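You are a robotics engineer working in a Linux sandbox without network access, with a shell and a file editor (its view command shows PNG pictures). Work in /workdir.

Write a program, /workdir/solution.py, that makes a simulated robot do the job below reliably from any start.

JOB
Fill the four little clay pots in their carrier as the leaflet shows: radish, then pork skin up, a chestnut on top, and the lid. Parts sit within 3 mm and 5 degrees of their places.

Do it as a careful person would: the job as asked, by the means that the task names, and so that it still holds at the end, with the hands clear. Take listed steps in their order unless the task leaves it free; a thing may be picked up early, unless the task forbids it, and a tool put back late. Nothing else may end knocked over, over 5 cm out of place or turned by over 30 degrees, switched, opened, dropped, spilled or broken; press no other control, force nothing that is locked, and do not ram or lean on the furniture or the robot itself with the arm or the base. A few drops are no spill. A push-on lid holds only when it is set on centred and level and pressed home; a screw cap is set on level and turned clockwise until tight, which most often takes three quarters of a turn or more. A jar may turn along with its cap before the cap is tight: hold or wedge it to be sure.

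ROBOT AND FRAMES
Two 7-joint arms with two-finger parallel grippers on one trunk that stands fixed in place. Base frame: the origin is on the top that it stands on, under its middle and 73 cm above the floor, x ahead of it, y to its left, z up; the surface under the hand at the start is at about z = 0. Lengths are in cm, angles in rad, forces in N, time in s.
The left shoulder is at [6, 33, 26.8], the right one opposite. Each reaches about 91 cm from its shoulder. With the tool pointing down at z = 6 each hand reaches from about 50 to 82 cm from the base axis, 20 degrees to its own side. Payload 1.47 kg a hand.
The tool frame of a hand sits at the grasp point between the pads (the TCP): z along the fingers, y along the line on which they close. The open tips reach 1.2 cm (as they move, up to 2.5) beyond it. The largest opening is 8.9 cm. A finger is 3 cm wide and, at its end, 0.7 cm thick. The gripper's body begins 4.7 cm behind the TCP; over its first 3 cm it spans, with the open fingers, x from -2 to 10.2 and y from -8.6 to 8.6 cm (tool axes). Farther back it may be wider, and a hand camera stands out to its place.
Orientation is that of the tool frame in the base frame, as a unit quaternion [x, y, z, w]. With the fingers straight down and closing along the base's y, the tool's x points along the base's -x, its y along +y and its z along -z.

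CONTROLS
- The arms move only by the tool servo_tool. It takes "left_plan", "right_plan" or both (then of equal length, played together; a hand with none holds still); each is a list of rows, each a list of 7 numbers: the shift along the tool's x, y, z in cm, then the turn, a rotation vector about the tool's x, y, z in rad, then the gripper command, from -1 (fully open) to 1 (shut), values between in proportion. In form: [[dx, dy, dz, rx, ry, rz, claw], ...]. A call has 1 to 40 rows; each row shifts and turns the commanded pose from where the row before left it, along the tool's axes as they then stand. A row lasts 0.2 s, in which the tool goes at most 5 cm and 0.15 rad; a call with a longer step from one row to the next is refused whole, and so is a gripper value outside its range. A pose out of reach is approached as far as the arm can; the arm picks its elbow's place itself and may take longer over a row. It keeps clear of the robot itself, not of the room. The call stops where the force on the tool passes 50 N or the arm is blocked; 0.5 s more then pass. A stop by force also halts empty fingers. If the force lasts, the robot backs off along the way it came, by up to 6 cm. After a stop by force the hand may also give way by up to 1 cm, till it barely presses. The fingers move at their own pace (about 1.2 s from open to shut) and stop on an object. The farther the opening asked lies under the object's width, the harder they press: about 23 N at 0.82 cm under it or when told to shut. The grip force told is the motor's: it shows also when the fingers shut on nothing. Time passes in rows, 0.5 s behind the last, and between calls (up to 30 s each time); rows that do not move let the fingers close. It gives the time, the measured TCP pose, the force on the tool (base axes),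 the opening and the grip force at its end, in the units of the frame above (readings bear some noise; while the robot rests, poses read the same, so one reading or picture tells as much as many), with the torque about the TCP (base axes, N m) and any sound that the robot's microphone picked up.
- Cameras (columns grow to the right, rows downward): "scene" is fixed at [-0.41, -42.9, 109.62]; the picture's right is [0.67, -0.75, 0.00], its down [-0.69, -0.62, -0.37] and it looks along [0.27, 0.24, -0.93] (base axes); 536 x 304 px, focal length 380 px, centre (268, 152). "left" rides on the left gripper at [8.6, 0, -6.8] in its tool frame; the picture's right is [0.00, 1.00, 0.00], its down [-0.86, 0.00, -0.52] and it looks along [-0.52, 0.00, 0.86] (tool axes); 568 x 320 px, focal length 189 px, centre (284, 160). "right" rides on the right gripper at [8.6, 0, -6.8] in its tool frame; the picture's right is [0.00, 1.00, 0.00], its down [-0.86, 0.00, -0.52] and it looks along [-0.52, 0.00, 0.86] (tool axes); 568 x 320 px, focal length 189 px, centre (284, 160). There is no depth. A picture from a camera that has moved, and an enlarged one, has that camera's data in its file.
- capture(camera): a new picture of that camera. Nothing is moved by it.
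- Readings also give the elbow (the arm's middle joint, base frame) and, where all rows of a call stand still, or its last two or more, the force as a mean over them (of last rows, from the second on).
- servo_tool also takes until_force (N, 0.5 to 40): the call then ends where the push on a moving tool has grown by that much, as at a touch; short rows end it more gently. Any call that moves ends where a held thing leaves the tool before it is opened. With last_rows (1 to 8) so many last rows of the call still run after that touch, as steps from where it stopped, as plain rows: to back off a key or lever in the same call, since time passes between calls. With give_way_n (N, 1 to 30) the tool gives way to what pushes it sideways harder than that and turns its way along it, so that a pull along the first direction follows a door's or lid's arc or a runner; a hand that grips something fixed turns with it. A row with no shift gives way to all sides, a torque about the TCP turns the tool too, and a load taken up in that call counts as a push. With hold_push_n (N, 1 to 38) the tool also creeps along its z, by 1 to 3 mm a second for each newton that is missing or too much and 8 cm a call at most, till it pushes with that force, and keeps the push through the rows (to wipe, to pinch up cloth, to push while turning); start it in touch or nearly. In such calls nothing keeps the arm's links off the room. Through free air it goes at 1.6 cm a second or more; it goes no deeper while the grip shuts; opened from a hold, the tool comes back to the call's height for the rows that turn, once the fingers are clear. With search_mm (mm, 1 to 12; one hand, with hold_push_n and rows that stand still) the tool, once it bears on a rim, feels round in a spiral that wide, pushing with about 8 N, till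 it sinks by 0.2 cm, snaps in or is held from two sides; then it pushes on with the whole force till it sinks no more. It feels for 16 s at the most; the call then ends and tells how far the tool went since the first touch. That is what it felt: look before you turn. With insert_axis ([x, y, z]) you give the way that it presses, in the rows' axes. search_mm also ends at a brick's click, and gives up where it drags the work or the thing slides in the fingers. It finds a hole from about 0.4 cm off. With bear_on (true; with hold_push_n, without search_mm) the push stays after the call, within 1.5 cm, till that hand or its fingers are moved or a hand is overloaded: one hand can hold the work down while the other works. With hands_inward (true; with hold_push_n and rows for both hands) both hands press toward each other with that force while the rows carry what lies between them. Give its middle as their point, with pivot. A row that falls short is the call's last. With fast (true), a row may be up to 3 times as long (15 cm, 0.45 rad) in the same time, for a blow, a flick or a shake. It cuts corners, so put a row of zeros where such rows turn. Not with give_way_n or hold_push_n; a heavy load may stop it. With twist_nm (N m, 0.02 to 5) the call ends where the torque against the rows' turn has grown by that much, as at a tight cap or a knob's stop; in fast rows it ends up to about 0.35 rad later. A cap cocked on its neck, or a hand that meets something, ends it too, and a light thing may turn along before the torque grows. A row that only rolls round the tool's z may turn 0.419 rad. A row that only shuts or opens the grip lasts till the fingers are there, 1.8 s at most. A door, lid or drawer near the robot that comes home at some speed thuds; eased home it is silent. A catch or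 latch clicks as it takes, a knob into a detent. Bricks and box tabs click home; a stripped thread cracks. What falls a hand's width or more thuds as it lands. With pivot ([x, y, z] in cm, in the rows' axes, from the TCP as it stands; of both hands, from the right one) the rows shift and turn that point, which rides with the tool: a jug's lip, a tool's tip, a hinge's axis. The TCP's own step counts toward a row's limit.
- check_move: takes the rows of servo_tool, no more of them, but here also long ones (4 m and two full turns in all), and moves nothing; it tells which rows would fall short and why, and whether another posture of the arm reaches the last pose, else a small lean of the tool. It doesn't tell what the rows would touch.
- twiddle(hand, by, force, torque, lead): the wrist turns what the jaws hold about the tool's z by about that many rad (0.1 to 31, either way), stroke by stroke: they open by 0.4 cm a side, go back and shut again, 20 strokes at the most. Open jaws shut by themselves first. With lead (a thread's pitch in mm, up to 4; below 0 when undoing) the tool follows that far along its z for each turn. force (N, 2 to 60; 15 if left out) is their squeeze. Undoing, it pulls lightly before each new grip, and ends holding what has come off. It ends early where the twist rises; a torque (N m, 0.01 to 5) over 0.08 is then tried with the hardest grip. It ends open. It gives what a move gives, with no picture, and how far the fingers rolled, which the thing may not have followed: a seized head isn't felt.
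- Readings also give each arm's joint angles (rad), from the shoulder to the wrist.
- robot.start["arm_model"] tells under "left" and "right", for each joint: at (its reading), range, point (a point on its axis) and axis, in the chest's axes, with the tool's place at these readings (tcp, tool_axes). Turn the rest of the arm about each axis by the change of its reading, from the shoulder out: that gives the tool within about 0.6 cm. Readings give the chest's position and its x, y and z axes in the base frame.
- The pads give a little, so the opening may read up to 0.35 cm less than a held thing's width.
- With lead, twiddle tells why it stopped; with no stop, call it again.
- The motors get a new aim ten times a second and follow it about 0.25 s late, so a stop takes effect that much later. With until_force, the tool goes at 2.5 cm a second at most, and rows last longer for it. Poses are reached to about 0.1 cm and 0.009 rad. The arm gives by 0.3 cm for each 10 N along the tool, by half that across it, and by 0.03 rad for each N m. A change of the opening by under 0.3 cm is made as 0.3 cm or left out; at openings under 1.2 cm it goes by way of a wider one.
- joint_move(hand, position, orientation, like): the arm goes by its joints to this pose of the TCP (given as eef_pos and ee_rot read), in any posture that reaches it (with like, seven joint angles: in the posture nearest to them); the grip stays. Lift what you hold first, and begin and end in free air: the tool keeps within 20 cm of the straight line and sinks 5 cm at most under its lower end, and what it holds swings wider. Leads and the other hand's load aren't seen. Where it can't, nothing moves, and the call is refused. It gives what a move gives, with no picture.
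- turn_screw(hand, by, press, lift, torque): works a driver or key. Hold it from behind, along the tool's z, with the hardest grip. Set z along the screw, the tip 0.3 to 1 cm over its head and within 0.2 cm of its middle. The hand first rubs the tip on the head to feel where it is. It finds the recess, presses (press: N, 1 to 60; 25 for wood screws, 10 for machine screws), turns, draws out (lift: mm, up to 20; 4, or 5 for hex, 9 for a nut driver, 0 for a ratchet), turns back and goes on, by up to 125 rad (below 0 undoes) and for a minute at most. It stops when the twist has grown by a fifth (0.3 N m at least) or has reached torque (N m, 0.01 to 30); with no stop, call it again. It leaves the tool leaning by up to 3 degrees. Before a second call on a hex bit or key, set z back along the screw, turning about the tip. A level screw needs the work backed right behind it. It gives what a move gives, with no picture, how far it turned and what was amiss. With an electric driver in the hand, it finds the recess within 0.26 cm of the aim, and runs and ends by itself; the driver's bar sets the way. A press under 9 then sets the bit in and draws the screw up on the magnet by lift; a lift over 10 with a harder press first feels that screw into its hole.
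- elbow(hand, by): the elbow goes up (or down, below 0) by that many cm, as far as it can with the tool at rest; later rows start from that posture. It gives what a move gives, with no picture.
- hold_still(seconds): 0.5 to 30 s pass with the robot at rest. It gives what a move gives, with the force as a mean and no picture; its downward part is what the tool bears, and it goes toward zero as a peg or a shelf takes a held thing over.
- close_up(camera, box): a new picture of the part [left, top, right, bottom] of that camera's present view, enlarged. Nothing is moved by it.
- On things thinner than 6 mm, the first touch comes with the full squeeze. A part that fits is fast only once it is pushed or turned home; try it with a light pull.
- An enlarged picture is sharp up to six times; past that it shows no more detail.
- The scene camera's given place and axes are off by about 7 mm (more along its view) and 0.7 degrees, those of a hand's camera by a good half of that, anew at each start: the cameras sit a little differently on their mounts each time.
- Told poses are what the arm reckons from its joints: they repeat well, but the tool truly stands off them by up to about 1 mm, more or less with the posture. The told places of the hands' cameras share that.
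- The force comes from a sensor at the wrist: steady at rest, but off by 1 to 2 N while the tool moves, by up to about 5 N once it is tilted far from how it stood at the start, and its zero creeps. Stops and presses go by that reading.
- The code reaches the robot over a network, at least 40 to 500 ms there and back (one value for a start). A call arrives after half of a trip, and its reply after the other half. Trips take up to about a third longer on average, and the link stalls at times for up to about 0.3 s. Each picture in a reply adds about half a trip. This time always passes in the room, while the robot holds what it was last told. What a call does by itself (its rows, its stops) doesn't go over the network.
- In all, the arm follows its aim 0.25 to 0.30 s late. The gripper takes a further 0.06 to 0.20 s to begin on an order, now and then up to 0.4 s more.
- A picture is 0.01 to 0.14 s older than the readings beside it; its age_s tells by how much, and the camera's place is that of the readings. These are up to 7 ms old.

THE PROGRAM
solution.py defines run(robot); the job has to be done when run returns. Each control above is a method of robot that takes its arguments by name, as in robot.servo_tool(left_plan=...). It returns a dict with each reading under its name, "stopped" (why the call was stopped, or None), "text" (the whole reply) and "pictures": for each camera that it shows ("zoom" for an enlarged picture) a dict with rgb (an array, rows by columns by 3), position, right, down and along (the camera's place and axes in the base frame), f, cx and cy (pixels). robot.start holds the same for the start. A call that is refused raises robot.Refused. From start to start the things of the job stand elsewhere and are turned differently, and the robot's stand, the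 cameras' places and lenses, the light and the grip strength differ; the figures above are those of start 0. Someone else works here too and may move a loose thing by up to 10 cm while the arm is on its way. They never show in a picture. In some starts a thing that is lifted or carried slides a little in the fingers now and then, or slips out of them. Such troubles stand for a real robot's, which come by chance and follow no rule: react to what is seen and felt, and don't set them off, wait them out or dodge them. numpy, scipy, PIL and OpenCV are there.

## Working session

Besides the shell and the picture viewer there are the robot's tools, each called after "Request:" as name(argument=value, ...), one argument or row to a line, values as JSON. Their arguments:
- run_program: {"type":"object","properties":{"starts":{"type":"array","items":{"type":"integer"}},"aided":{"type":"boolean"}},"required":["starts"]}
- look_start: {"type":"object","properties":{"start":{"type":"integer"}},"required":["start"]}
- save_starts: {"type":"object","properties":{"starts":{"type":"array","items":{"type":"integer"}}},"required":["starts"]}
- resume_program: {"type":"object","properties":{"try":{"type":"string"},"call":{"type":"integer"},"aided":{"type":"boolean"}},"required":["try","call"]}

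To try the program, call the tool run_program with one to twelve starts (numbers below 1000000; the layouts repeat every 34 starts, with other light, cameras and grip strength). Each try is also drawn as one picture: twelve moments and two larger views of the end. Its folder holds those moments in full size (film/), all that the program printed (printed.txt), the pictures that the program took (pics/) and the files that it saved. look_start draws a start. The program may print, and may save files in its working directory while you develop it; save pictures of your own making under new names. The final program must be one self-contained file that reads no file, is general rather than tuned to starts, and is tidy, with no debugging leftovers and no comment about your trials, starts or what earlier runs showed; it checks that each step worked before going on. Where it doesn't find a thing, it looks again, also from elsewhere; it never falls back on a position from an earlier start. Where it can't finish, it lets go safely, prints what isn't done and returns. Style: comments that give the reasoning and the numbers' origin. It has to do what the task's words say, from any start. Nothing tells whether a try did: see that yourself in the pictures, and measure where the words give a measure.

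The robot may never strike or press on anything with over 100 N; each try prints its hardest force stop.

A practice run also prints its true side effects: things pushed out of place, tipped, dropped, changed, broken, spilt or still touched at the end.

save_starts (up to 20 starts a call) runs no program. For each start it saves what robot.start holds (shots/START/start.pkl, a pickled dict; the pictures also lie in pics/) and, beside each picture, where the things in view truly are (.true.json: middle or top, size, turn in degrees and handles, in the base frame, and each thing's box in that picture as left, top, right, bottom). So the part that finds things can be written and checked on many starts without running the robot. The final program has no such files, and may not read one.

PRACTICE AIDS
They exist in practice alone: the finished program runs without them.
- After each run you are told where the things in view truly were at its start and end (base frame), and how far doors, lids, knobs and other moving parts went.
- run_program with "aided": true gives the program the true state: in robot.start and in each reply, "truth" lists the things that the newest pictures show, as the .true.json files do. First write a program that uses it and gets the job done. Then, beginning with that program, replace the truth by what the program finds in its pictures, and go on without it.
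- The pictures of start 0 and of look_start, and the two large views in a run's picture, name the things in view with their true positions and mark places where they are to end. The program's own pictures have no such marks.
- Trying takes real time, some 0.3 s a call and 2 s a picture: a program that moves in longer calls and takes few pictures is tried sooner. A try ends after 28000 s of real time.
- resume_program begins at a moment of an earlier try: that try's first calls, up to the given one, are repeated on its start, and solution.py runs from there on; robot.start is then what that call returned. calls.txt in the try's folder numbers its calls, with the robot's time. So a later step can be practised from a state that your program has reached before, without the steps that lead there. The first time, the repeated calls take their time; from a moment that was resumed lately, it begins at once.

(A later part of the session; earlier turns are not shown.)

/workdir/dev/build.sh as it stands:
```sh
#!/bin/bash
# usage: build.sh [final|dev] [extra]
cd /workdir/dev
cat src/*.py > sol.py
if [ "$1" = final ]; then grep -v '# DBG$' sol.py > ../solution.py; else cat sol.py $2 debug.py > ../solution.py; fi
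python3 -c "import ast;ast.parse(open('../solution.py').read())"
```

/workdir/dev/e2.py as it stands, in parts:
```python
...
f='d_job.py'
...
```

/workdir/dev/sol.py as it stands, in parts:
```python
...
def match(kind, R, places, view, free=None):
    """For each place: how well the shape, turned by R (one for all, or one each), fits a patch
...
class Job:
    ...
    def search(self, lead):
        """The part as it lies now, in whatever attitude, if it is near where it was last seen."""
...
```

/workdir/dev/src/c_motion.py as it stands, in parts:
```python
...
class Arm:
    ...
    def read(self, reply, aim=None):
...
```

View /workdir/runs/049_start52/film.png

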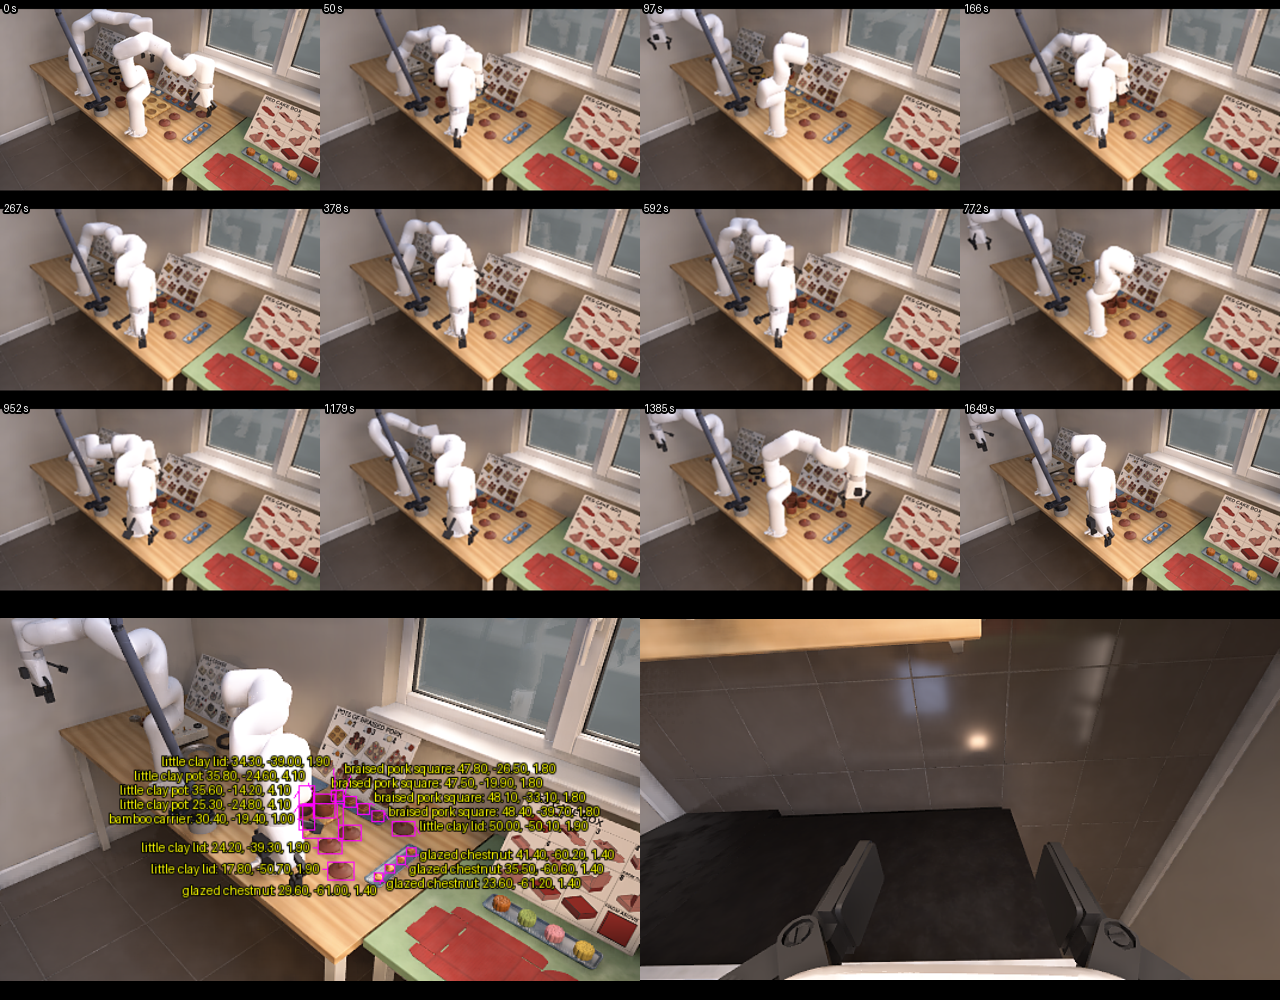

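```bash
cd /workdir; sed -n 67,100p runs/049_start52/log.txt | cut -c1-220; echo ...; sed -n 150,200p runs/049_start52/log.txt | cut -c1-220; echo ...;  sed -n 232,290p runs/049_start52/log.txt | cut -c1-220; ls runs/049_start52/pics | sed -n '1,400p' | tr '\n' ' ' | cut -c1-200
```

```text
== radish 203 341.7
stays 0.77
examine radish(48.00,-8.58,0.48|-89 t0 s0.91) radish(48.04,-8.32,0.54|-88 t0 s0.98)
   match 0.93 floor 0.06
gripped radish 4.11 2.9 at [48.09 -8.34  3.68]
held radish [-0.01 -0.   -0.07] score 1.00
   STOP 219 stopped in row 17 (left hand): the held thing left the tool; the commanded pose is now the measured one [-0.1, -0.3, 0.4] [0.6, -0.2, 0.3]
slip at [ 35.3 -21.6   9.7] 4.0 0.0 stopped in row 17 (left hand): the held thing left the tool; the commanded pose is now the measured one
SETBACK 219 Trying again: the radish slipped out of the fingers
pot pot(35.84,-24.64,1.06|-89 t0 s0.88) pot(35.85,-24.65,1.06|-89 t0 s0.95)
raw radish(36.17,-24.85,2.83|-88 t0 s0.42)
missing radish(36.16,-24.85,1.60|-88 t0 s0.00)
SETBACK 225 Trying again: the radish is not in its place
   pic 234 elbow [28. 21. 42.]
search radish(40.00,-19.58,2.00|-89 t0 s0.84) radish(39.82,-19.74,2.07|-129 t3 s0.88) 179
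closer radish(39.83,-19.73,2.07|152 t2 s0.83) 286
potoff 1 0.14 -0.5
gripped pot 7.88 27.6 at [ 35.59 -14.29   6.64]
held pot [ 0.09  0.04 -0.04] score 0.63
ALIGN pot(35.57,-14.23,1.08|-89 t0 s0.86) [ 0.01 -0.06  0.  ] -0.1
potoff 1 0.11 0.1
placed pot(35.60,-14.28,1.05|-89 t0 s0.88) shift 0.11 yaw 0.1 
== radish 267 430.3
stays 0.76
examine radish(39.83,-19.73,2.07|152 t0 s0.83) radish(39.77,-19.75,2.00|158 t0 s0.91)
   match 0.83 floor -0.00
SETBACK 276 Trying again: found no way to take the radish
== radish 276 440.0
aside left 1.2 [ 0.3 -0.5 -1.2  1.8 -0.5  1.5  2.2]
   now [-1.2 -0.1 -0.   1.8 -0.   1.4  1.8]
aside left 2.2 [-1.6 -0.1 -0.5  1.8 -0.1  1.4  1.8]
   now [-2.1 -0.1 -0.1  1.8 -0.   1.4  1.8]
stays 0.67
pot pot(35.77,-24.58,1.06|-89 t0 s0.88) pot(35.75,-24.61,1.07|-89 t0 s0.92)
...
held radish [-0.09 -0.02  0.07] score 0.81
   STOP 410 stopped in row 6 (left hand): the held thing left the tool; the commanded pose is now the measured one [0.0, -0.5, 0.2] [0.2, -0.2, 0.4]
slip at [47.8 13.5  3.4] 3.96 0.0 stopped in row 6 (left hand): the held thing left the tool; the commanded pose is now the measured one
SETBACK 410 Trying again: the radish slipped out of the fingers
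search radish(48.00,13.42,0.48|-89 t0 s0.85) radish(48.11,13.17,0.59|150 t2 s0.90) 216
closer radish(48.11,13.18,0.59|115 t1 s0.81) 324
== radish 436 702.2
stays 0.76
examine radish(39.77,-19.75,2.00|158 t0 s0.91) radish(39.79,-19.73,2.03|158 t0 s0.92)
   match 0.82 floor 0.03
SETBACK 445 Trying again: the fingers find no room round the radish
== radish 445 713.2
aside left 1.2 [-2.6  0.8  2.   1.8 -0.7  1.7  2.4]
   now [-1.2 -0.1  0.   1.8 -0.   1.4  1.8]
aside left 2.2 [-1.6 -0.1 -0.6  1.8 -0.1  1.4  1.8]
   now [-2.  -0.1 -0.2  1.8 -0.   1.4  1.8]
stays 0.68
   pic 459 elbow [10. -7. 41.]
examine radish(48.11,13.18,0.59|115 t0 s0.79) radish(47.91,13.29,0.58|110 t0 s0.97)
   match 0.98 floor 0.10
gripped radish 4.14 3.7 at [47.98 13.3   3.63]
held radish [-0.05  0.01 -0.05] score 0.90
stays 0.75
touch False [0.02 0.01 0.08]
pot pot(25.14,-14.31,1.07|-89 t0 s0.87) pot(25.15,-14.34,1.10|-89 t0 s0.88)
raw radish(25.01,-14.37,0.05|-90 t0 s1.00)
potoff 2 0.07 0.3
placed radish(25.07,-14.38,1.60|-90 t0 s1.00) shift 0.09 yaw 0.0 
== radish 478 781.0
aside right -1.2 [-2.5  1.   2.1  1.7 -0.9  1.9  2. ]
   now [-1.2 -0.1  0.   1.8  0.   1.4  1.3]
aside right -2.2 [-1.6 -0.1 -0.5  1.8 -0.1  1.4  1.3]
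   now [-2.  -0.1 -0.2  1.8 -0.   1.4  1.3]
   pic 488 elbow [-0.  7. 41.]
stays 0.75
examine radish(39.79,-19.73,2.00|158 t0 s0.92) radish(39.77,-19.73,2.02|157 t0 s0.97)
   match 0.83 floor 0.02
SETBACK 495 Trying again: the fingers find no room round the radish
== radish 495 819.1
aside left 1.2 [-2.6  0.8  2.   1.8 -0.7  1.7  2.4]
   now [-1.2 -0.1  0.   1.8  0.   1.4  1.8]
aside left 2.2 [-1.6 -0.1 -0.5  1.8 -0.1  1.4  1.8]
   now [-2.  -0.1 -0.2  1.8 -0.   1.4  1.8]
stays 0.66
examine radish(39.77,-19.73,2.00|157 t0 s0.97) radish(39.74,-19.62,2.11|155 t0 s0.93)
   match 0.93 floor 0.11
SETBACK 512 Trying again: the fingers find no room round the radish
== radish 512 855.9
aside right -1.2 [-0.7 -0.1 -0.4  1.8 -0.1  1.4  0.7]
   now [-1.1 -0.1 -0.1  1.8 -0.   1.4  0.6]
aside right -2.2 [-1.6 -0.1 -0.6  1.8 -0.1  1.4  0.7]
...
examine radish(39.77,-19.74,2.00|147 t0 s0.95) radish(39.75,-19.63,2.12|148 t0 s0.93)
   match 0.92 floor 0.12
SETBACK 578 Trying again: the fingers find no room round the radish
== radish 578 994.9
aside right -1.2 [-0.7 -0.1 -0.5  1.8 -0.1  1.4  0.7]
   now [-1.1 -0.1 -0.1  1.8 -0.   1.4  0.6]
aside right -2.2 [-1.6 -0.1 -0.6  1.8 -0.1  1.4  0.7]
   now [-2.  -0.1 -0.2  1.8 -0.   1.4  0.6]
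stays 0.75
SETBACK 598 Trying again: the radish does not stand upright
   pic 604 elbow [16.  7. 37.]
search radish(45.25,-13.58,2.10|90 t90 s0.55) radish(52.61,-18.05,5.71|-75 t24 s0.45) 121
== radish 613 1061.0
stays 0.77
SETBACK 629 Trying again: the radish does not stand upright
search radish(46.97,7.45,2.58|45 t90 s0.49) radish(53.38,-0.73,4.04|30 t88 s0.47) 135
closer radish(53.39,-0.73,4.04|49 t89 s0.42) 245
== radish 652 1119.1
stays 0.74
SETBACK 664 Trying again: the radish does not stand upright
   pic 670 elbow [16.  7. 37.]
search radish(45.25,-13.58,2.10|90 t90 s0.48) radish(52.51,-21.42,4.54|-159 t89 s0.35) 134
== radish 679 1160.8
stays 0.79
SETBACK 696 Trying again: the radish does not stand upright
search radish(46.47,9.95,2.10|45 t90 s0.44) radish(52.91,1.00,3.37|136 t89 s0.50) 78
closer radish(52.68,-0.56,3.38|-136 t89 s0.35) 188
== radish 719 1220.5
stays 0.73
SETBACK 731 Trying again: the radish does not stand upright
   pic 738 elbow [17.  8. 38.]
search radish(45.25,-13.58,2.10|90 t90 s0.58) radish(53.14,-19.71,3.85|-40 t64 s0.33) 127
== radish 747 1263.4
stays 0.78
SETBACK 766 Trying again: the radish does not stand upright
search radish(58.97,13.95,2.10|45 t90 s0.48) radish(54.00,6.15,2.00|-75 t71 s0.29) 115
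== radish 779 1316.7
stays 0.64
SETBACK 783 Trying again: the radish does not stand upright
SETBACK 790 Trying again: found no way to look round a lost part
aside left 1.2 [-2.7  0.7  1.9  1.8 -0.6  1.6 -1.6]
   now [-1.2 -0.1  0.   1.8 -0.   1.4 -2.1]
aside left 2.2 [-1.6 -0.1 -0.6  1.8 -0.1  1.4 -2.1]
   now [-2.1 -0.1 -0.1  1.8 -0.   1.4 -2.1]
   pic 800 elbow [ 28. -17.  38.]
SETBACK 800 Trying again: found no way to look round a lost part
aside right -1.2 [-1.3 -0.1  0.1  1.8  0.   1.4 -2.2]
   now [-1.3 -0.1  0.1  1.8  0.   1.4 -2.2]
aside right -2.2 [-1.8 -0.1 -0.4  1.8 -0.   1.4 -2.1]
   now [-2.1 -0.1 -0.1  1.8 -0.   1.4 -2.1]
SETBACK 812 Trying again: found no way to look round a lost part
aside left 1.2 [-2.7  0.7  1.9  1.8 -0.7  1.6 -1.6]
   now [-1.2 -0.1  0.   1.8 -0.   1.4 -2.1]
aside left 2.2 [-1.6 -0.1 -0.6  1.8 -0.1  1.4 -2.1]
   now [-2.1 -0.1 -0.1  1.8 -0.   1.4 -2.1]
   pic 822 elbow [ 29. -17.  38.]
SETBACK 822 Trying again: found no way to look round a lost part
aside right -1.2 [-1.3 -0.1  0.1  1.8  0.   1.4 -2.1]
   now [-1.3 -0.1  0.1  1.8  0.   1.4 -2.1]
000_left.json 000_left.png 000_right.json 000_right.png 000_scene.json 000_scene.png 012_left.json 012_left.png 016_left.json 016_left.png 019_left.json 019_left.png 023_zoom.json 023_zoom.png 027_zoo
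```

```bash
cd /workdir/runs/049_start52/pics; ls *.png | awk -F_ '$1>=225 && $1<=280' | tr '\n' ' '; python3 -c "
from PIL import Image
import glob
fs=[f for f in sorted(glob.glob('*.png')) if 226<=int(f[:3])<=277][:9]
ims=[Image.open(f).resize((568,320)) for f in fs]
W=Image.new('RGB',(568*3,320*3))
for i,m in enumerate(ims): W.paste(m,(568*(i%3),320*(i//3)))
W.save('/tmp/m.png'); print(fs)"
```

```text
227_left.png 234_zoom.png 237_zoom.png 240_left.png 243_zoom.png 246_zoom.png 252_zoom.png 260_zoom.png 263_left.png 267_zoom.png 270_zoom.png 274_zoom.png 278_zoom.png ['227_left.png', '234_zoom.png', '237_zoom.png', '240_left.png', '243_zoom.png', '246_zoom.png', '252_zoom.png', '260_zoom.png', '263_left.png']
```

View /tmp/m.png

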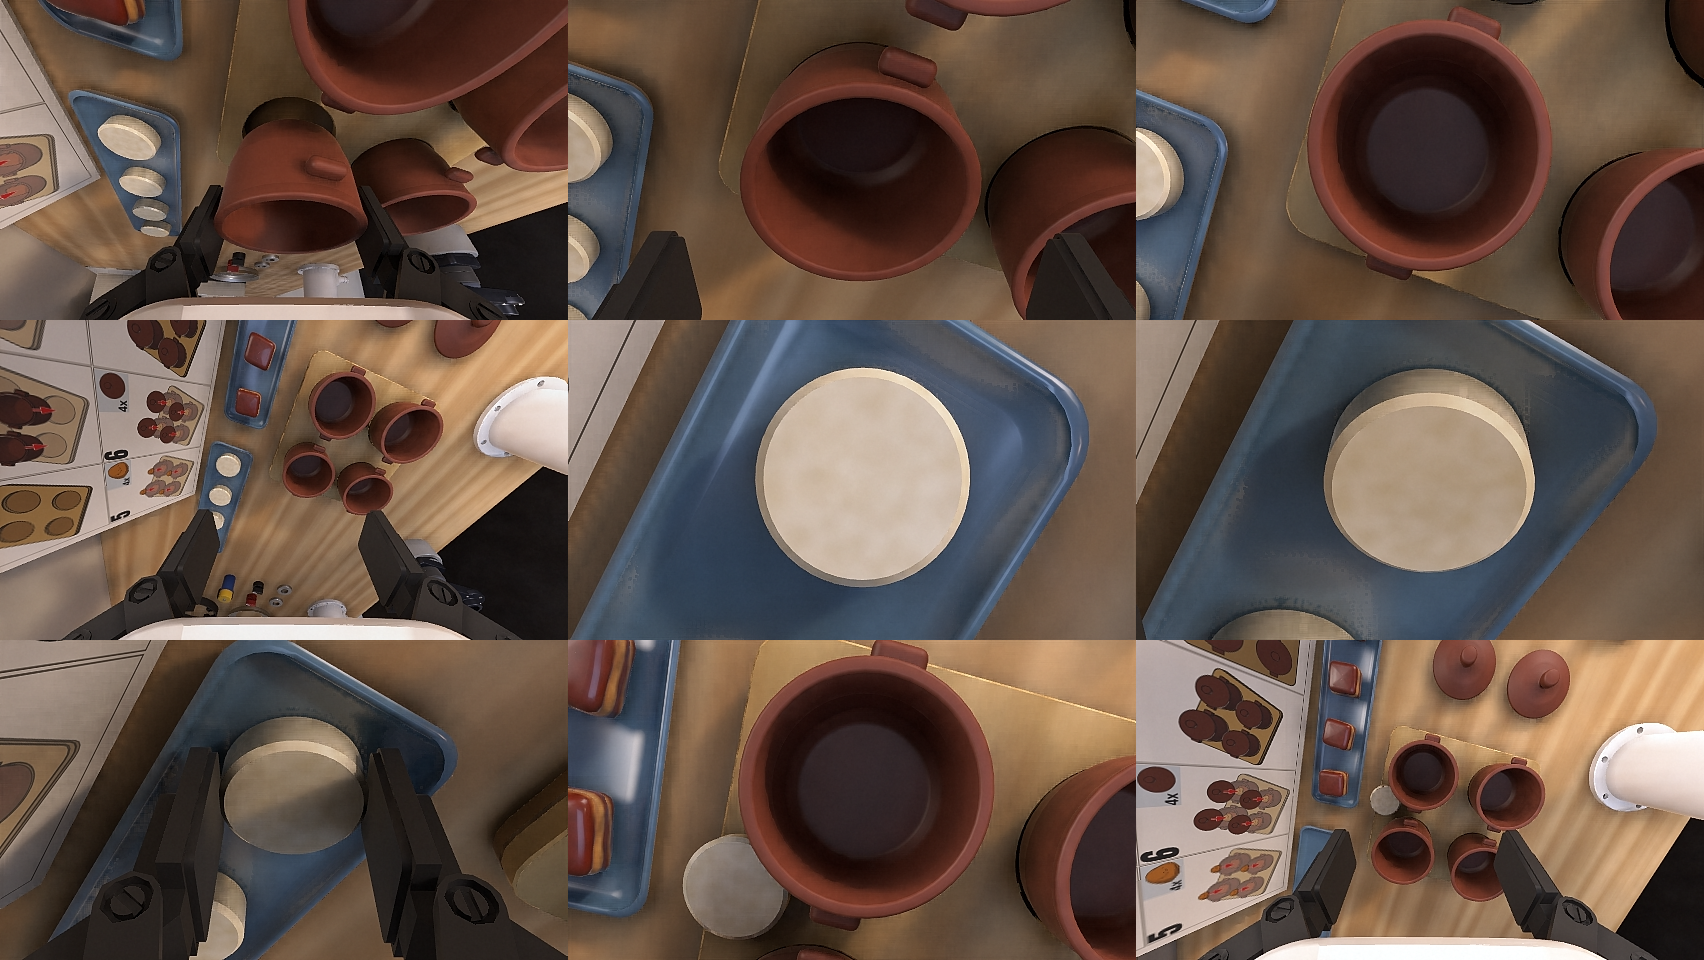

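```bash
cd /workdir; python3 - <<'EOF'
import glob,re,os
import numpy as np
seen=set();n=0;runs=0
for d in sorted(glob.glob('runs/0*')):
    f=d+'/log.txt'
    if not os.path.exists(f): continue
    L=open(f).read().split('\n')
    car=None
    if sum('==' in l for l in L)>=15: runs+=1
    for i,l in enumerate(L):
        m=re.match(r'mount .*\] \[\s*([-\d.]+)\s+([-\d.]+)\s*\]',l)
        if m: car=np.array([float(m[1]),float(m[2])])
        m=re.match(r'carrier anew carrier\(([-\d.]+),([-\d.]+)',l)
        if m: car=np.array([float(m[1]),float(m[2])])
        m=re.match(r'slip at \[\s*([-\d.]+)\s+([-\d.]+)\s+([-\d.]+)',l)
        if m and car is not None:
            p=np.array([float(m[k]) for k in (1,2,3)])
            kind=re.search(r'the (\w+) slipped',' '.join(L[i:i+3]))
            rel=p[:2]-car
            print(d[5:],kind and kind[1],np.round(rel,1),p[2],'OVER' if abs(rel).max()<12 else '', L[-3][:22] if len(L)>3 else '')
print(runs)
EOF
```

```text
022_start13 radish [15.2 31.8] 2.4  done [3, 4, 4, 4] setb
022_start14 chestnut [5.2 5.1] 9.0 OVER done [4, 3, 4, 4] setb
022_start8 pot [ 3.  11.7] 6.3 OVER done [5, 5, 5, 5] setb
030_start15 pot [ 5.3 -5. ] 6.8 OVER done [5, 5, 5, 5] time
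030_start15 pork [12.8  0.2] 9.9  done [5, 5, 5, 5] time
030_start15 chestnut [-10.5 -39.1] 3.7  done [5, 5, 5, 5] time
030_start18 lid [ -5.3 -19.8] 3.7  done [5, 5, 5, 5] time
030_start20 radish [-0.4 17.6] 3.3  done [5, 5, 5, 5] time
031_start31 lid [ -1.4 -22.5] 4.2  done [5, 5, 5, 5] time
031_start33 radish [  9.8 -11.4] 8.8 OVER done [2, 3, 3, 3] time
031_start33 radish [11.3 17.8] 3.3  done [2, 3, 3, 3] time
031_start33 radish [-11.9   1.4] 9.7 OVER done [2, 3, 3, 3] time
035_start26 pot [-4.6  8.8] 6.7 OVER done [1, 2, 1, 1] time
035_start26 radish [-9.5  6.8] 9.5 OVER done [1, 2, 1, 1] time
035_start27 pot [ 7.  -7.1] 8.7 OVER done [2, 3, 3, 3] time
035_start27 radish [ 7.7 -8.3] 9.7 OVER done [2, 3, 3, 3] time
035_start27 pork [18.7 -7.1] 4.5  done [2, 3, 3, 3] time
035_start30 pot [-10.8  -7.3] 6.8 OVER done [2, 3, 3, 3] time
035_start30 radish [ 6.6 -9. ] 9.6 OVER done [2, 3, 3, 3] time
035_start30 pork [20.  -1.3] 6.0  done [2, 3, 3, 3] time
035_start9 pot [-9.1 -7. ] 6.7 OVER done [2, 3, 2, 3] time
035_start9 radish [ 8.  -8.1] 9.7 OVER done [2, 3, 2, 3] time
035_start9 pork [17.5 -4.5] 9.6  done [2, 3, 2, 3] time
035_start9 pork [-9.8 22. ] 3.5  done [2, 3, 2, 3] time
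036_start16 pot [ 7.1 32.1] 5.3  done [0, 0, 0, 0] time
036_start30 pot [-12.6 -18. ] 5.5  done [0, 0, 0, 0] time
036_start31 pot [-4.5 32. ] 5.3  done [0, 0, 0, 0] time
038_start16 pot [ 7.2 38.1] 5.3  done [0, 0, 0, 0] time
038_start16 radish [ 1.1 26.1] 4.9  done [0, 0, 0, 0] time
038_start16 pork [-6.8 23.9] 3.0  done [0, 0, 0, 0] time
038_start27 pot [-1.5 38.1] 5.2  done [0, 0, 0, 0] time
038_start27 radish [ -3.5 -18. ] 5.8  done [0, 0, 0, 0] time
038_start27 pork [ -3.4 -28. ] 3.1  done [0, 0, 0, 0] time
038_start27 lid [-1.5 38. ] 10.8  done [0, 0, 0, 0] time
038_start31 pot [-4.5 28. ] 6.2  ValueError: attempt to
038_start31 radish [-4.5 34. ] 4.6  ValueError: attempt to
038_start31 pork [ -8.5 -34. ] 3.2  ValueError: attempt to
038_start31 pork [ 7.5 22. ] 6.4  ValueError: attempt to
040_start64 radish [19.5 17.8] 3.3  done [5, 5, 5, 5] time
040_start64 radish [ 6.2 -4.6] 9.8 OVER done [5, 5, 5, 5] time
040_start67 lid [ -5.8 -25.5] 3.6  done [5, 5, 5, 5] time
045_start38 chestnut [  4.9 -25. ] 4.8  done [0, 0, 0, 0] time
045_start38 chestnut [-16.1 -10. ] 3.2  done [0, 0, 0, 0] time
045_start38 lid [  6.9 -18. ] 6.5  done [0, 0, 0, 0] time
045_start38 lid [  0.  -15.4] 5.1  done [0, 0, 0, 0] time
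045_start38 lid [  6.9 -19. ] 5.4  done [0, 0, 0, 0] time
045_start46 chestnut [-15.8  -5.1] 4.9  done [0, 0, 0, 0] time
045_start46 chestnut [18.3 -8. ] 3.2  done [0, 0, 0, 0] time
045_start46 lid [  3.1 -18. ] 6.8  done [0, 0, 0, 0] time
045_start46 lid [ -1.9 -19.9] 5.3  done [0, 0, 0, 0] time
048_start40 pot [ 3.6 19.8] 5.8  done [5, 5, 5, 5] time
048_start41 lid [  4.4 -17.7] 6.3  done [5, 5, 5, 5] time
048_start41 lid [ 11.4 -17.9] 3.7  done [5, 5, 5, 5] time
048_start42 radish [10.4 -0. ] 9.7 OVER done [5, 5, 5, 5] time
048_start42 lid [ 18.2 -28. ] 3.6  done [5, 5, 5, 5] time
048_start44 radish [ 4.6 14.8] 6.0  done [5, 5, 5, 5] time
048_start45 radish [ 9.9 21.5] 3.4  done [5, 5, 5, 5] time
048_start45 radish [12.  26.9] 4.0  done [5, 5, 5, 5] time
049_start52 radish [ 4.9 -2.2] 9.7 OVER done [2, 2, 1, 2] time
049_start52 radish [18.  17.7] 3.4  done [2, 2, 1, 2] time
049_start52 radish [17.4 32.9] 3.4  done [2, 2, 1, 2] time
59
```

```bash
cd /workdir/dev; ls *.py *.sh | tr '\n' ' '; echo; cat mkresume.py; cat exp_go.py; ls -t exp*.py | head -5; cat sum.sh
```

```text
_res.py _x.py build.sh cal0.py cal1.py cal2.py col.py debug.py drops.py e1.py e10.py e11.py e12.py e13.py e14.py e15.py e16.py e17.py e2.py e3.py e4.py e5.py e6.py e7.py e8.py e9.py ed.py exp1.py exp_a.py exp_al.py exp_drag.py exp_esc.py exp_go.py exp_nut.py exp_nut2.py exp_one.py exp_post.py exp_survey.py feat.py g.py lib0.py mkresume.py mont.py montage.py nut.py plotlay.py prof.py rep.py shape.py slides.py smoke.py sol.py st.py sum.sh t1.py t10.py t11.py t12.py t13.py t14.py t15.py t2.py t3.py t4.py t5.py t6.py t7.py t8.py t9.py thaw.py topple.py tr.py tri.py vis0.py 
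# mkresume.py RUN.START CALL exp.py -> solution.py that restores the job's state at the last step at or before CALL
import sys,pickle,subprocess,glob
r,s=sys.argv[1].split('.'); run=glob.glob('/workdir/runs/%03d_start%s'%(int(r),s))[0]
S=pickle.load(open(run+'/states.pkl','rb')); n=max(k for k in S if k<=int(sys.argv[2]))
src=open('/workdir/dev/thaw.py').read()+'''
_STATE = %r
def run(robot):
    robot.n = %d; job = _thaw(_STATE, robot, True)
    experiment(job)
'''%(S[n],n)
open('/workdir/dev/_res.py','w').write(src+open(sys.argv[3]).read())
subprocess.run(['/workdir/dev/build.sh','dev','/workdir/dev/_res.py'])
print('resume',run.split('/')[-1],'at call',n)
def experiment(job):
    job.duds = []; job.corrections.clear()
    job.work(); job.leave(); job.report()
exp_nut2.py
exp_esc.py
exp_go.py
exp_al.py
exp_one.py
#!/bin/bash
# sum.sh RUN : the notable lines of each start
for d in $(ls -d /workdir/runs/$(printf %03d $1)_start* | sort -t t -k3 -n); do echo "--- $(basename $d) $(grep -c CHECK $d/log.txt) checks | $(grep '^done' $d/log.txt)"; grep -E "DROP|search|closer|aside [a-z]*\(|SETBACK|CORRECT|slip at|missing|Held up|Error|ALARM|SOUND|Not done" $d/log.txt | cut -c1-130 | head -${2:-8}; done
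```

```bash
cd /workdir/dev; cat drops.py; cat thaw.py; cat exp_nut2.py | head -40; grep -n "==" ../runs/049_start49/log.txt
```

```text
# dev only: my own test drops, to get toppled parts
_put = Job.put
_DONE = Counter()
def _put2(self, recess):
    arm = self.arm; kind = arm.load.kind
    rng = np.random.default_rng(int(abs(self.carrier.T[0, 3]) * 1000) + self.robot.n)
    _DONE[kind] += 1
    mode = _PLAN.get((kind.name, _DONE[kind]))
    if mode:
        target = self.target(kind, recess); terrain = self.terrain(); ways = []
        out = (target - self.carrier.T)[:3, 3] * (1, 1, 0); out = about_z(rng.uniform(-0.8, 0.8)) @ out / norm(out)
        if mode == 'rim':
            d = rng.uniform(*dict(pot=(2, 6), lid=(2, 5)).get(kind.name, (3.7, 4.6)))
            for h in np.r_[heading_of(arm.aim), HEADINGS]:
                R = about_z(h - heading_of(arm.aim)) @ arm.aim[:3, :3]
                T = pose(target[:3, 3] + d * out - R @ arm.load.T[:3, 3], R)
                T = raised(T, terrain.overlap(T, arm.cloud(), 0.8, RIM) + GAP)
                if arm.reaches(T): ways.append([T])
        else:
            spot = self.bare_spots(arm.carried())[0] if False else self.origin[:3, 3] * (1, 1, 0)
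            for h in HEADINGS[::2]:
                T = pose(spot, pointing(h, -mode)); T = pose(spot - T[:3, :3] @ arm.load.middle, T[:3, :3])
                T = raised(T, terrain.overlap(T, arm.cloud(), 0.8, RIM) + 1.0)
                if arm.reaches(T) and not arm.cramp(T): ways.append([T])
            ways.sort(key=lambda w: abs(arm.twist(w[0]) - arm.present_twist()))
        if arm.travel(ways, terrain):
            print('DROP', kind.name, mode, self.robot.n, np.round(arm.carried().middle, 1))
            arm.jaws(arm.grip.opening)
    return _put(self, recess)
Job.put = _put2
def _thaw(state, robot, read=False):
    K = {k.name: k for k in STEPS + [CARRIER]}; made = {}
    arms = {s: Arm.__new__(Arm) for s in ('left', 'right')}
    def dec(x):
        if not isinstance(x, tuple): return x
        if x[0] == 'T': return made.setdefault(x[1], Thing(K[x[2]], np.array(x[3]), x[4]))
        if x[0] == 'Y': return globals()[x[1]]
        if x[0] == 'K': return K[x[1]]
        if x[0] == 'A': return arms[x[1]]
        if x[0] == 'N': return np.array(x[1])
        if x[0] == 'C': return Counter({dec(k): v for k, v in x[1]})
        if x[0] == 'D': return {k: dec(v) for k, v in x[1]}
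        return dict(list=list, tuple=tuple, set=set)[x[0]](dec(v) for v in x[1])
    d = dec(state); init = Arm.__init__; Arm.__init__ = lambda *a: None
    job = Job(robot); Arm.__init__ = init
    job.__dict__.update(d['job']); job.arms = arms
    job.duds = [x if isinstance(x, tuple) else (x, Setback) for x in job.duds]
    if d['job'].get('lead'): job.leads.append(job.lead)
    for s, a in arms.items():
        a.__dict__.update(d[s]); a.robot = robot
        t = a.load or a.lost; a.grip = t and t.kind.grips[0]
        if read: a.read(robot.start, a.aim)
    return job


# dev only: topple parts on purpose, then let the recovery run
def _truth(job, kind, near):
    name = dict(pot='little clay pot', radish='radish round', pork='braised pork square', chestnut='glazed chestnut', lid='little clay lid')[kind.name]
    T = [x for x in (job.robot.last.get('truth') or []) if x['name'] == name]
    x = min(T, key=lambda x: norm(np.array(x['centre'])[:2] - near[:2]), default=None)
    return x and (x['centre'], x['yaw'], x['tilt'])
def _work(self):
    Job.waiting = lambda self, kind: [0, 1, 2, 3]
    Job.register = lambda self, thing: self.loose.append(thing)
    def _slip(self):
        arm = self.arm; lost, arm.lost = arm.lost, None; self.lose(lost); arm.jaws(arm.grip.release); arm.back_off(raised(arm.aim, 7))
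    Job.after_slip = _slip
    while self.leaflet is None or any(a.saw_carrier is None for a in self.arms.values()):
        try: self.step()
        except Setback as e: print('SETBACK', e)
    rng = np.random.default_rng(int(self.carrier.T[0, 3] * 100))
    for i in range(9):
        if not self.leads: break
        try: self.step()
        except Setback as e: print('SETBACK', self.robot.n, e)
    for kind, pitch, lean in _TESTS:
        self.kind = kind; self.swap_arms = False; self.leads = []; self.duds = []; self.mishaps = []
        try:
            self.take_handy_arm(); arm = self.arm
            thing, views = self.examine(self.find_part(kind)); grip = kind.grips[0]; terrain = self.terrain([thing])
            spots = self.bare_spots(thing, thing.T[:3, 3])
            ways = [thing.T @ grip.hold(y, pitch, 0, -0.3 * (kind in FOOD and pitch > 0)) for y in grip.yaws]
            ways = [[raised(T, 6), T] for T in ways if self.room(T, grip.opening, terrain)]
            ways.sort(key=lambda w: abs(arm.twist(w[0]) - PI))
            self.pick(thing, grip, ways); ways = []; terrain = self.terrain()
            for spot in spots[::3]:
                for h in HEADINGS[::2]:
                    R = pointing(h, -lean); T = pose(spot - R @ arm.load.middle, R)
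                    T = raised(T, terrain.overlap(T, arm.cloud(), 0.8, RIM) + 0.3)
                    if arm.reaches(T) and not arm.cramp(T) and T[2, 3] < 12: ways.append([T])
            ways.sort(key=lambda w: w[0][2, 3] + 0.3 * abs(arm.twist(w[0]) - arm.present_twist()))
            if not arm.travel(ways, terrain): print('no drop way')
            print('DROP', kind.name, pitch, lean, self.robot.n, np.round(arm.carried().middle, 1))
14:== pot 75 116.2
29:== pot 110 178.6
41:== pot 136 216.8
48:== pot 150 235.0
59:== pot 177 274.4
71:== radish 205 314.2
89:== radish 240 365.4
101:== radish 264 399.9
113:== radish 288 433.8
125:== pork 312 468.1
149:== pork 355 544.1
161:== pork 380 583.5
173:== pork 404 622.4
186:== chestnut 429 659.4
198:== chestnut 456 709.1
212:== chestnut 484 759.6
224:== chestnut 510 801.4
236:== lid 536 845.1
248:== lid 563 889.7
260:== lid 590 928.9
272:== lid 618 973.3
```

```bash
cd /workdir/dev; cat rep.py; sed -n 186,212p ../runs/049_start49/log.txt | cut -c1-150; grep -h "^raw" ../runs/04[89]_*/log.txt | sed 's/raw \([a-z]*\).* s\([0-9.]*\))/\1 \2/' | sort | awk '{a[$1]=a[$1]" "$2} END{for(k in a) print k, a[k]}'
```

```text
import sys,pickle,glob,numpy as np,cv2
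sys.path.insert(0,'/workdir/dev')
from sol import *
def load(run):
    run=str(run).split('.'); run=glob.glob('/workdir/runs/%03d_start%s'%(int(run[0]),run[1] if len(run)>1 else '*'))[0]
    L=pickle.load(open(run+'/log.pkl','rb'))
    F=sorted([f for f in glob.glob(run+'/pics/*.png') if '/000_' not in f],key=lambda f:int(f.split('/')[-1].split('_')[0]))
    if len(F)!=len(L): print('pictures',len(F),'logged',len(L))
    for l,f in zip(L,F[-len(L):]): l['file']=f
    return L
K={k.name:k for k in STEPS+[CARRIER]}
def view(l,mount=None):
    pic=dict(l['pic'],rgb=cv2.imread(l['file'])[...,::-1].copy())
    v=View(pic,l['mount'] if mount is None else mount,l['wood'],[apply(l['T'],b) for b in hand_bodies(l['width'])[:6]]); v.rgb=pic['rgb']; return v
def things(l): return [Thing(K[n],T,s) for n,T,s in l['things']]
def draw(v,ts,im=None,col=(0,255,0),mask=True,free=None):
    if im is None:
        im=v.rgb[...,::-1].copy()
        if mask: im[cv2.morphologyEx(v.free,cv2.MORPH_GRADIENT,np.ones((2,2)))>0]=(255,128,0)
    for t in ts:
        if v.local(t.middle)[2]<1: continue
        p,n,i=outline(t.kind,t.T,v,v.free if free is None else free)
        if len(p)==0: continue
        for u in v.project(apply(t.T,p)): cv2.circle(im,(int(round(u[0])),int(round(u[1]))),int(v.focal>200),col,-1)
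    return im
def tile(ims,cols,sc=1):
    ims=[cv2.resize(i,None,fx=sc,fy=sc,interpolation=cv2.INTER_AREA) for i in ims]
    while len(ims)%cols: ims.append(ims[0]*0)
    cv2.imwrite('/workdir/dev/img/t.png',np.vstack([np.hstack(ims[i:i+cols]) for i in range(0,len(ims),cols)]))
def show(t): return '%s(%.2f,%.2f,%.2f|%.0f t%.0f s%.2f)' % (t.kind.name, *t.T[:3, 3], np.degrees(yaw_of(t.T)), np.degrees(tilt_of(t.T)), t.score)
class Fake:
    class Refused(Exception): pass
    def __init__(s,start): s.start=pickle.load(open('/workdir/shots/%d/start.pkl'%(start%34),'rb')); s.n=0; s.time=0
exec(open('/workdir/dev/thaw.py').read())
def job_at(run,n):
    r,st=str(run).split('.'); S=pickle.load(open(glob.glob('/workdir/runs/%03d_start%s'%(int(r),st))[0]+'/states.pkl','rb'))
    return _thaw(S[max(k for k in S if k<=n)],Fake(int(st)))
if __name__=='__main__':
    # rep.py run cols scale n1 n2 ... : pictures with the model as it stood at the next picture
    L=load(sys.argv[1]); ims=[]
    for n in sys.argv[4:]:
        i=min(range(len(L)),key=lambda i:abs(L[i]['n']-int(n))); l=L[i]; v=view(l); nx=L[min(i+2,len(L)-1)]
        ts=things(nx)
        if l['load']: ts.append(Thing(K[l['load'][0]],l['T']@l['load'][1]))
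        im=draw(v,ts); cv2.putText(im,str(l['n']),(3,16),0,0.6,(0,255,255),2); ims.append(im)
    tile(ims,int(sys.argv[2]),float(sys.argv[3]))
== chestnut 429 659.4
stays 0.52
examine chestnut(20.50,-62.89,0.48|-88 t0 s0.77) chestnut(20.47,-62.83,0.39|-50 t0 s0.81)
   match 0.94 floor -0.09
gripped chestnut 2.61 3.9 at [ 20.51 -62.8    3.31]
held chestnut [ 0.05 -0.   -0.05] score 0.79
stays 0.66
touch False [-0.06 -0.    0.05]
pot pot(34.89,-15.64,1.08|-88 t0 s0.85) pot(34.87,-15.61,1.08|-88 t0 s0.92)
raw chestnut(34.78,-15.58,5.90|-89 t0 s0.95)
potoff 4 0.09 0.0
placed chestnut(34.77,-15.58,5.70|-89 t0 s0.95) shift 0.11 yaw 0.6 
== chestnut 456 709.1
   pic 459 elbow [-20. -31.  42.]
stays 0.66
examine chestnut(26.00,-63.89,0.48|-88 t0 s0.75) chestnut(26.36,-63.58,0.46|1 t0 s0.91)
   match 0.95 floor -0.02
light 2.75
gripped chestnut 2.84 2.9 at [ 26.32 -63.57   3.18]
held chestnut [ 0.1  -0.01 -0.05] score 0.71
stays 0.69
touch False [-0.02 -0.03  0.08]
pot pot(24.43,-15.94,1.09|-88 t0 s0.87) pot(24.43,-15.97,1.07|-88 t0 s0.92)
raw chestnut(24.43,-16.01,5.98|-88 t0 s0.92)
potoff 4 0.04 -0.3
placed chestnut(24.44,-16.01,5.70|-88 t0 s0.92) shift 0.04 yaw 0.0 
== chestnut 484 759.6
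pork  0.72 0.76 0.76 0.77 0.80 0.80 0.81 0.82 0.82 0.82 0.82 0.82 0.82 0.83 0.83 0.83 0.83 0.83 0.83 0.84 0.84 0.84 0.84 0.84 0.84 0.84 0.84 0.84 0.85 0.85 0.85 0.85 0.85 0.85 0.85 0.86 0.86 0.87 0.87 0.87 0.87 0.87 0.87 0.88 0.89 0.90 0.91
radish  0.42 0.74 0.99 0.99 0.99 0.99 0.99 0.99 0.99 1.00 1.00 1.00 1.00 1.00 1.00 1.00 1.00 1.00 1.00 1.00 1.00 1.00 1.00 1.00 1.00 1.00 1.00 1.00 1.00 1.00 1.00 1.00 1.00 1.00 1.00 1.00 1.00 1.00 1.00 1.00 1.00 1.00 1.00 1.00 1.00 1.00 1.00 1.00 1.00 1.00 1.00 1.00 1.00 1.00 1.00 1.00 1.00 1.00 1.00 1.00 1.00 1.00 1.00 1.00 1.00 1.00 1.00 1.00 1.00 1.00 1.00 1.00 1.00 1.00 1.00 1.00 1.00 1.00 1.00 1.00
chestnut  0.90 0.91 0.91 0.92 0.92 0.92 0.92 0.92 0.93 0.93 0.93 0.93 0.93 0.94 0.94 0.94 0.94 0.94 0.94 0.94 0.94 0.94 0.94 0.94 0.94 0.94 0.94 0.94 0.95 0.95 0.95 0.95 0.95 0.95 0.95 0.95 0.95 0.95 0.95 0.95 0.95 0.95 0.96 0.96 0.96 0.96 0.96 0.96 0.96 0.96 0.96 0.96 0.96 0.96 0.97 0.97
```

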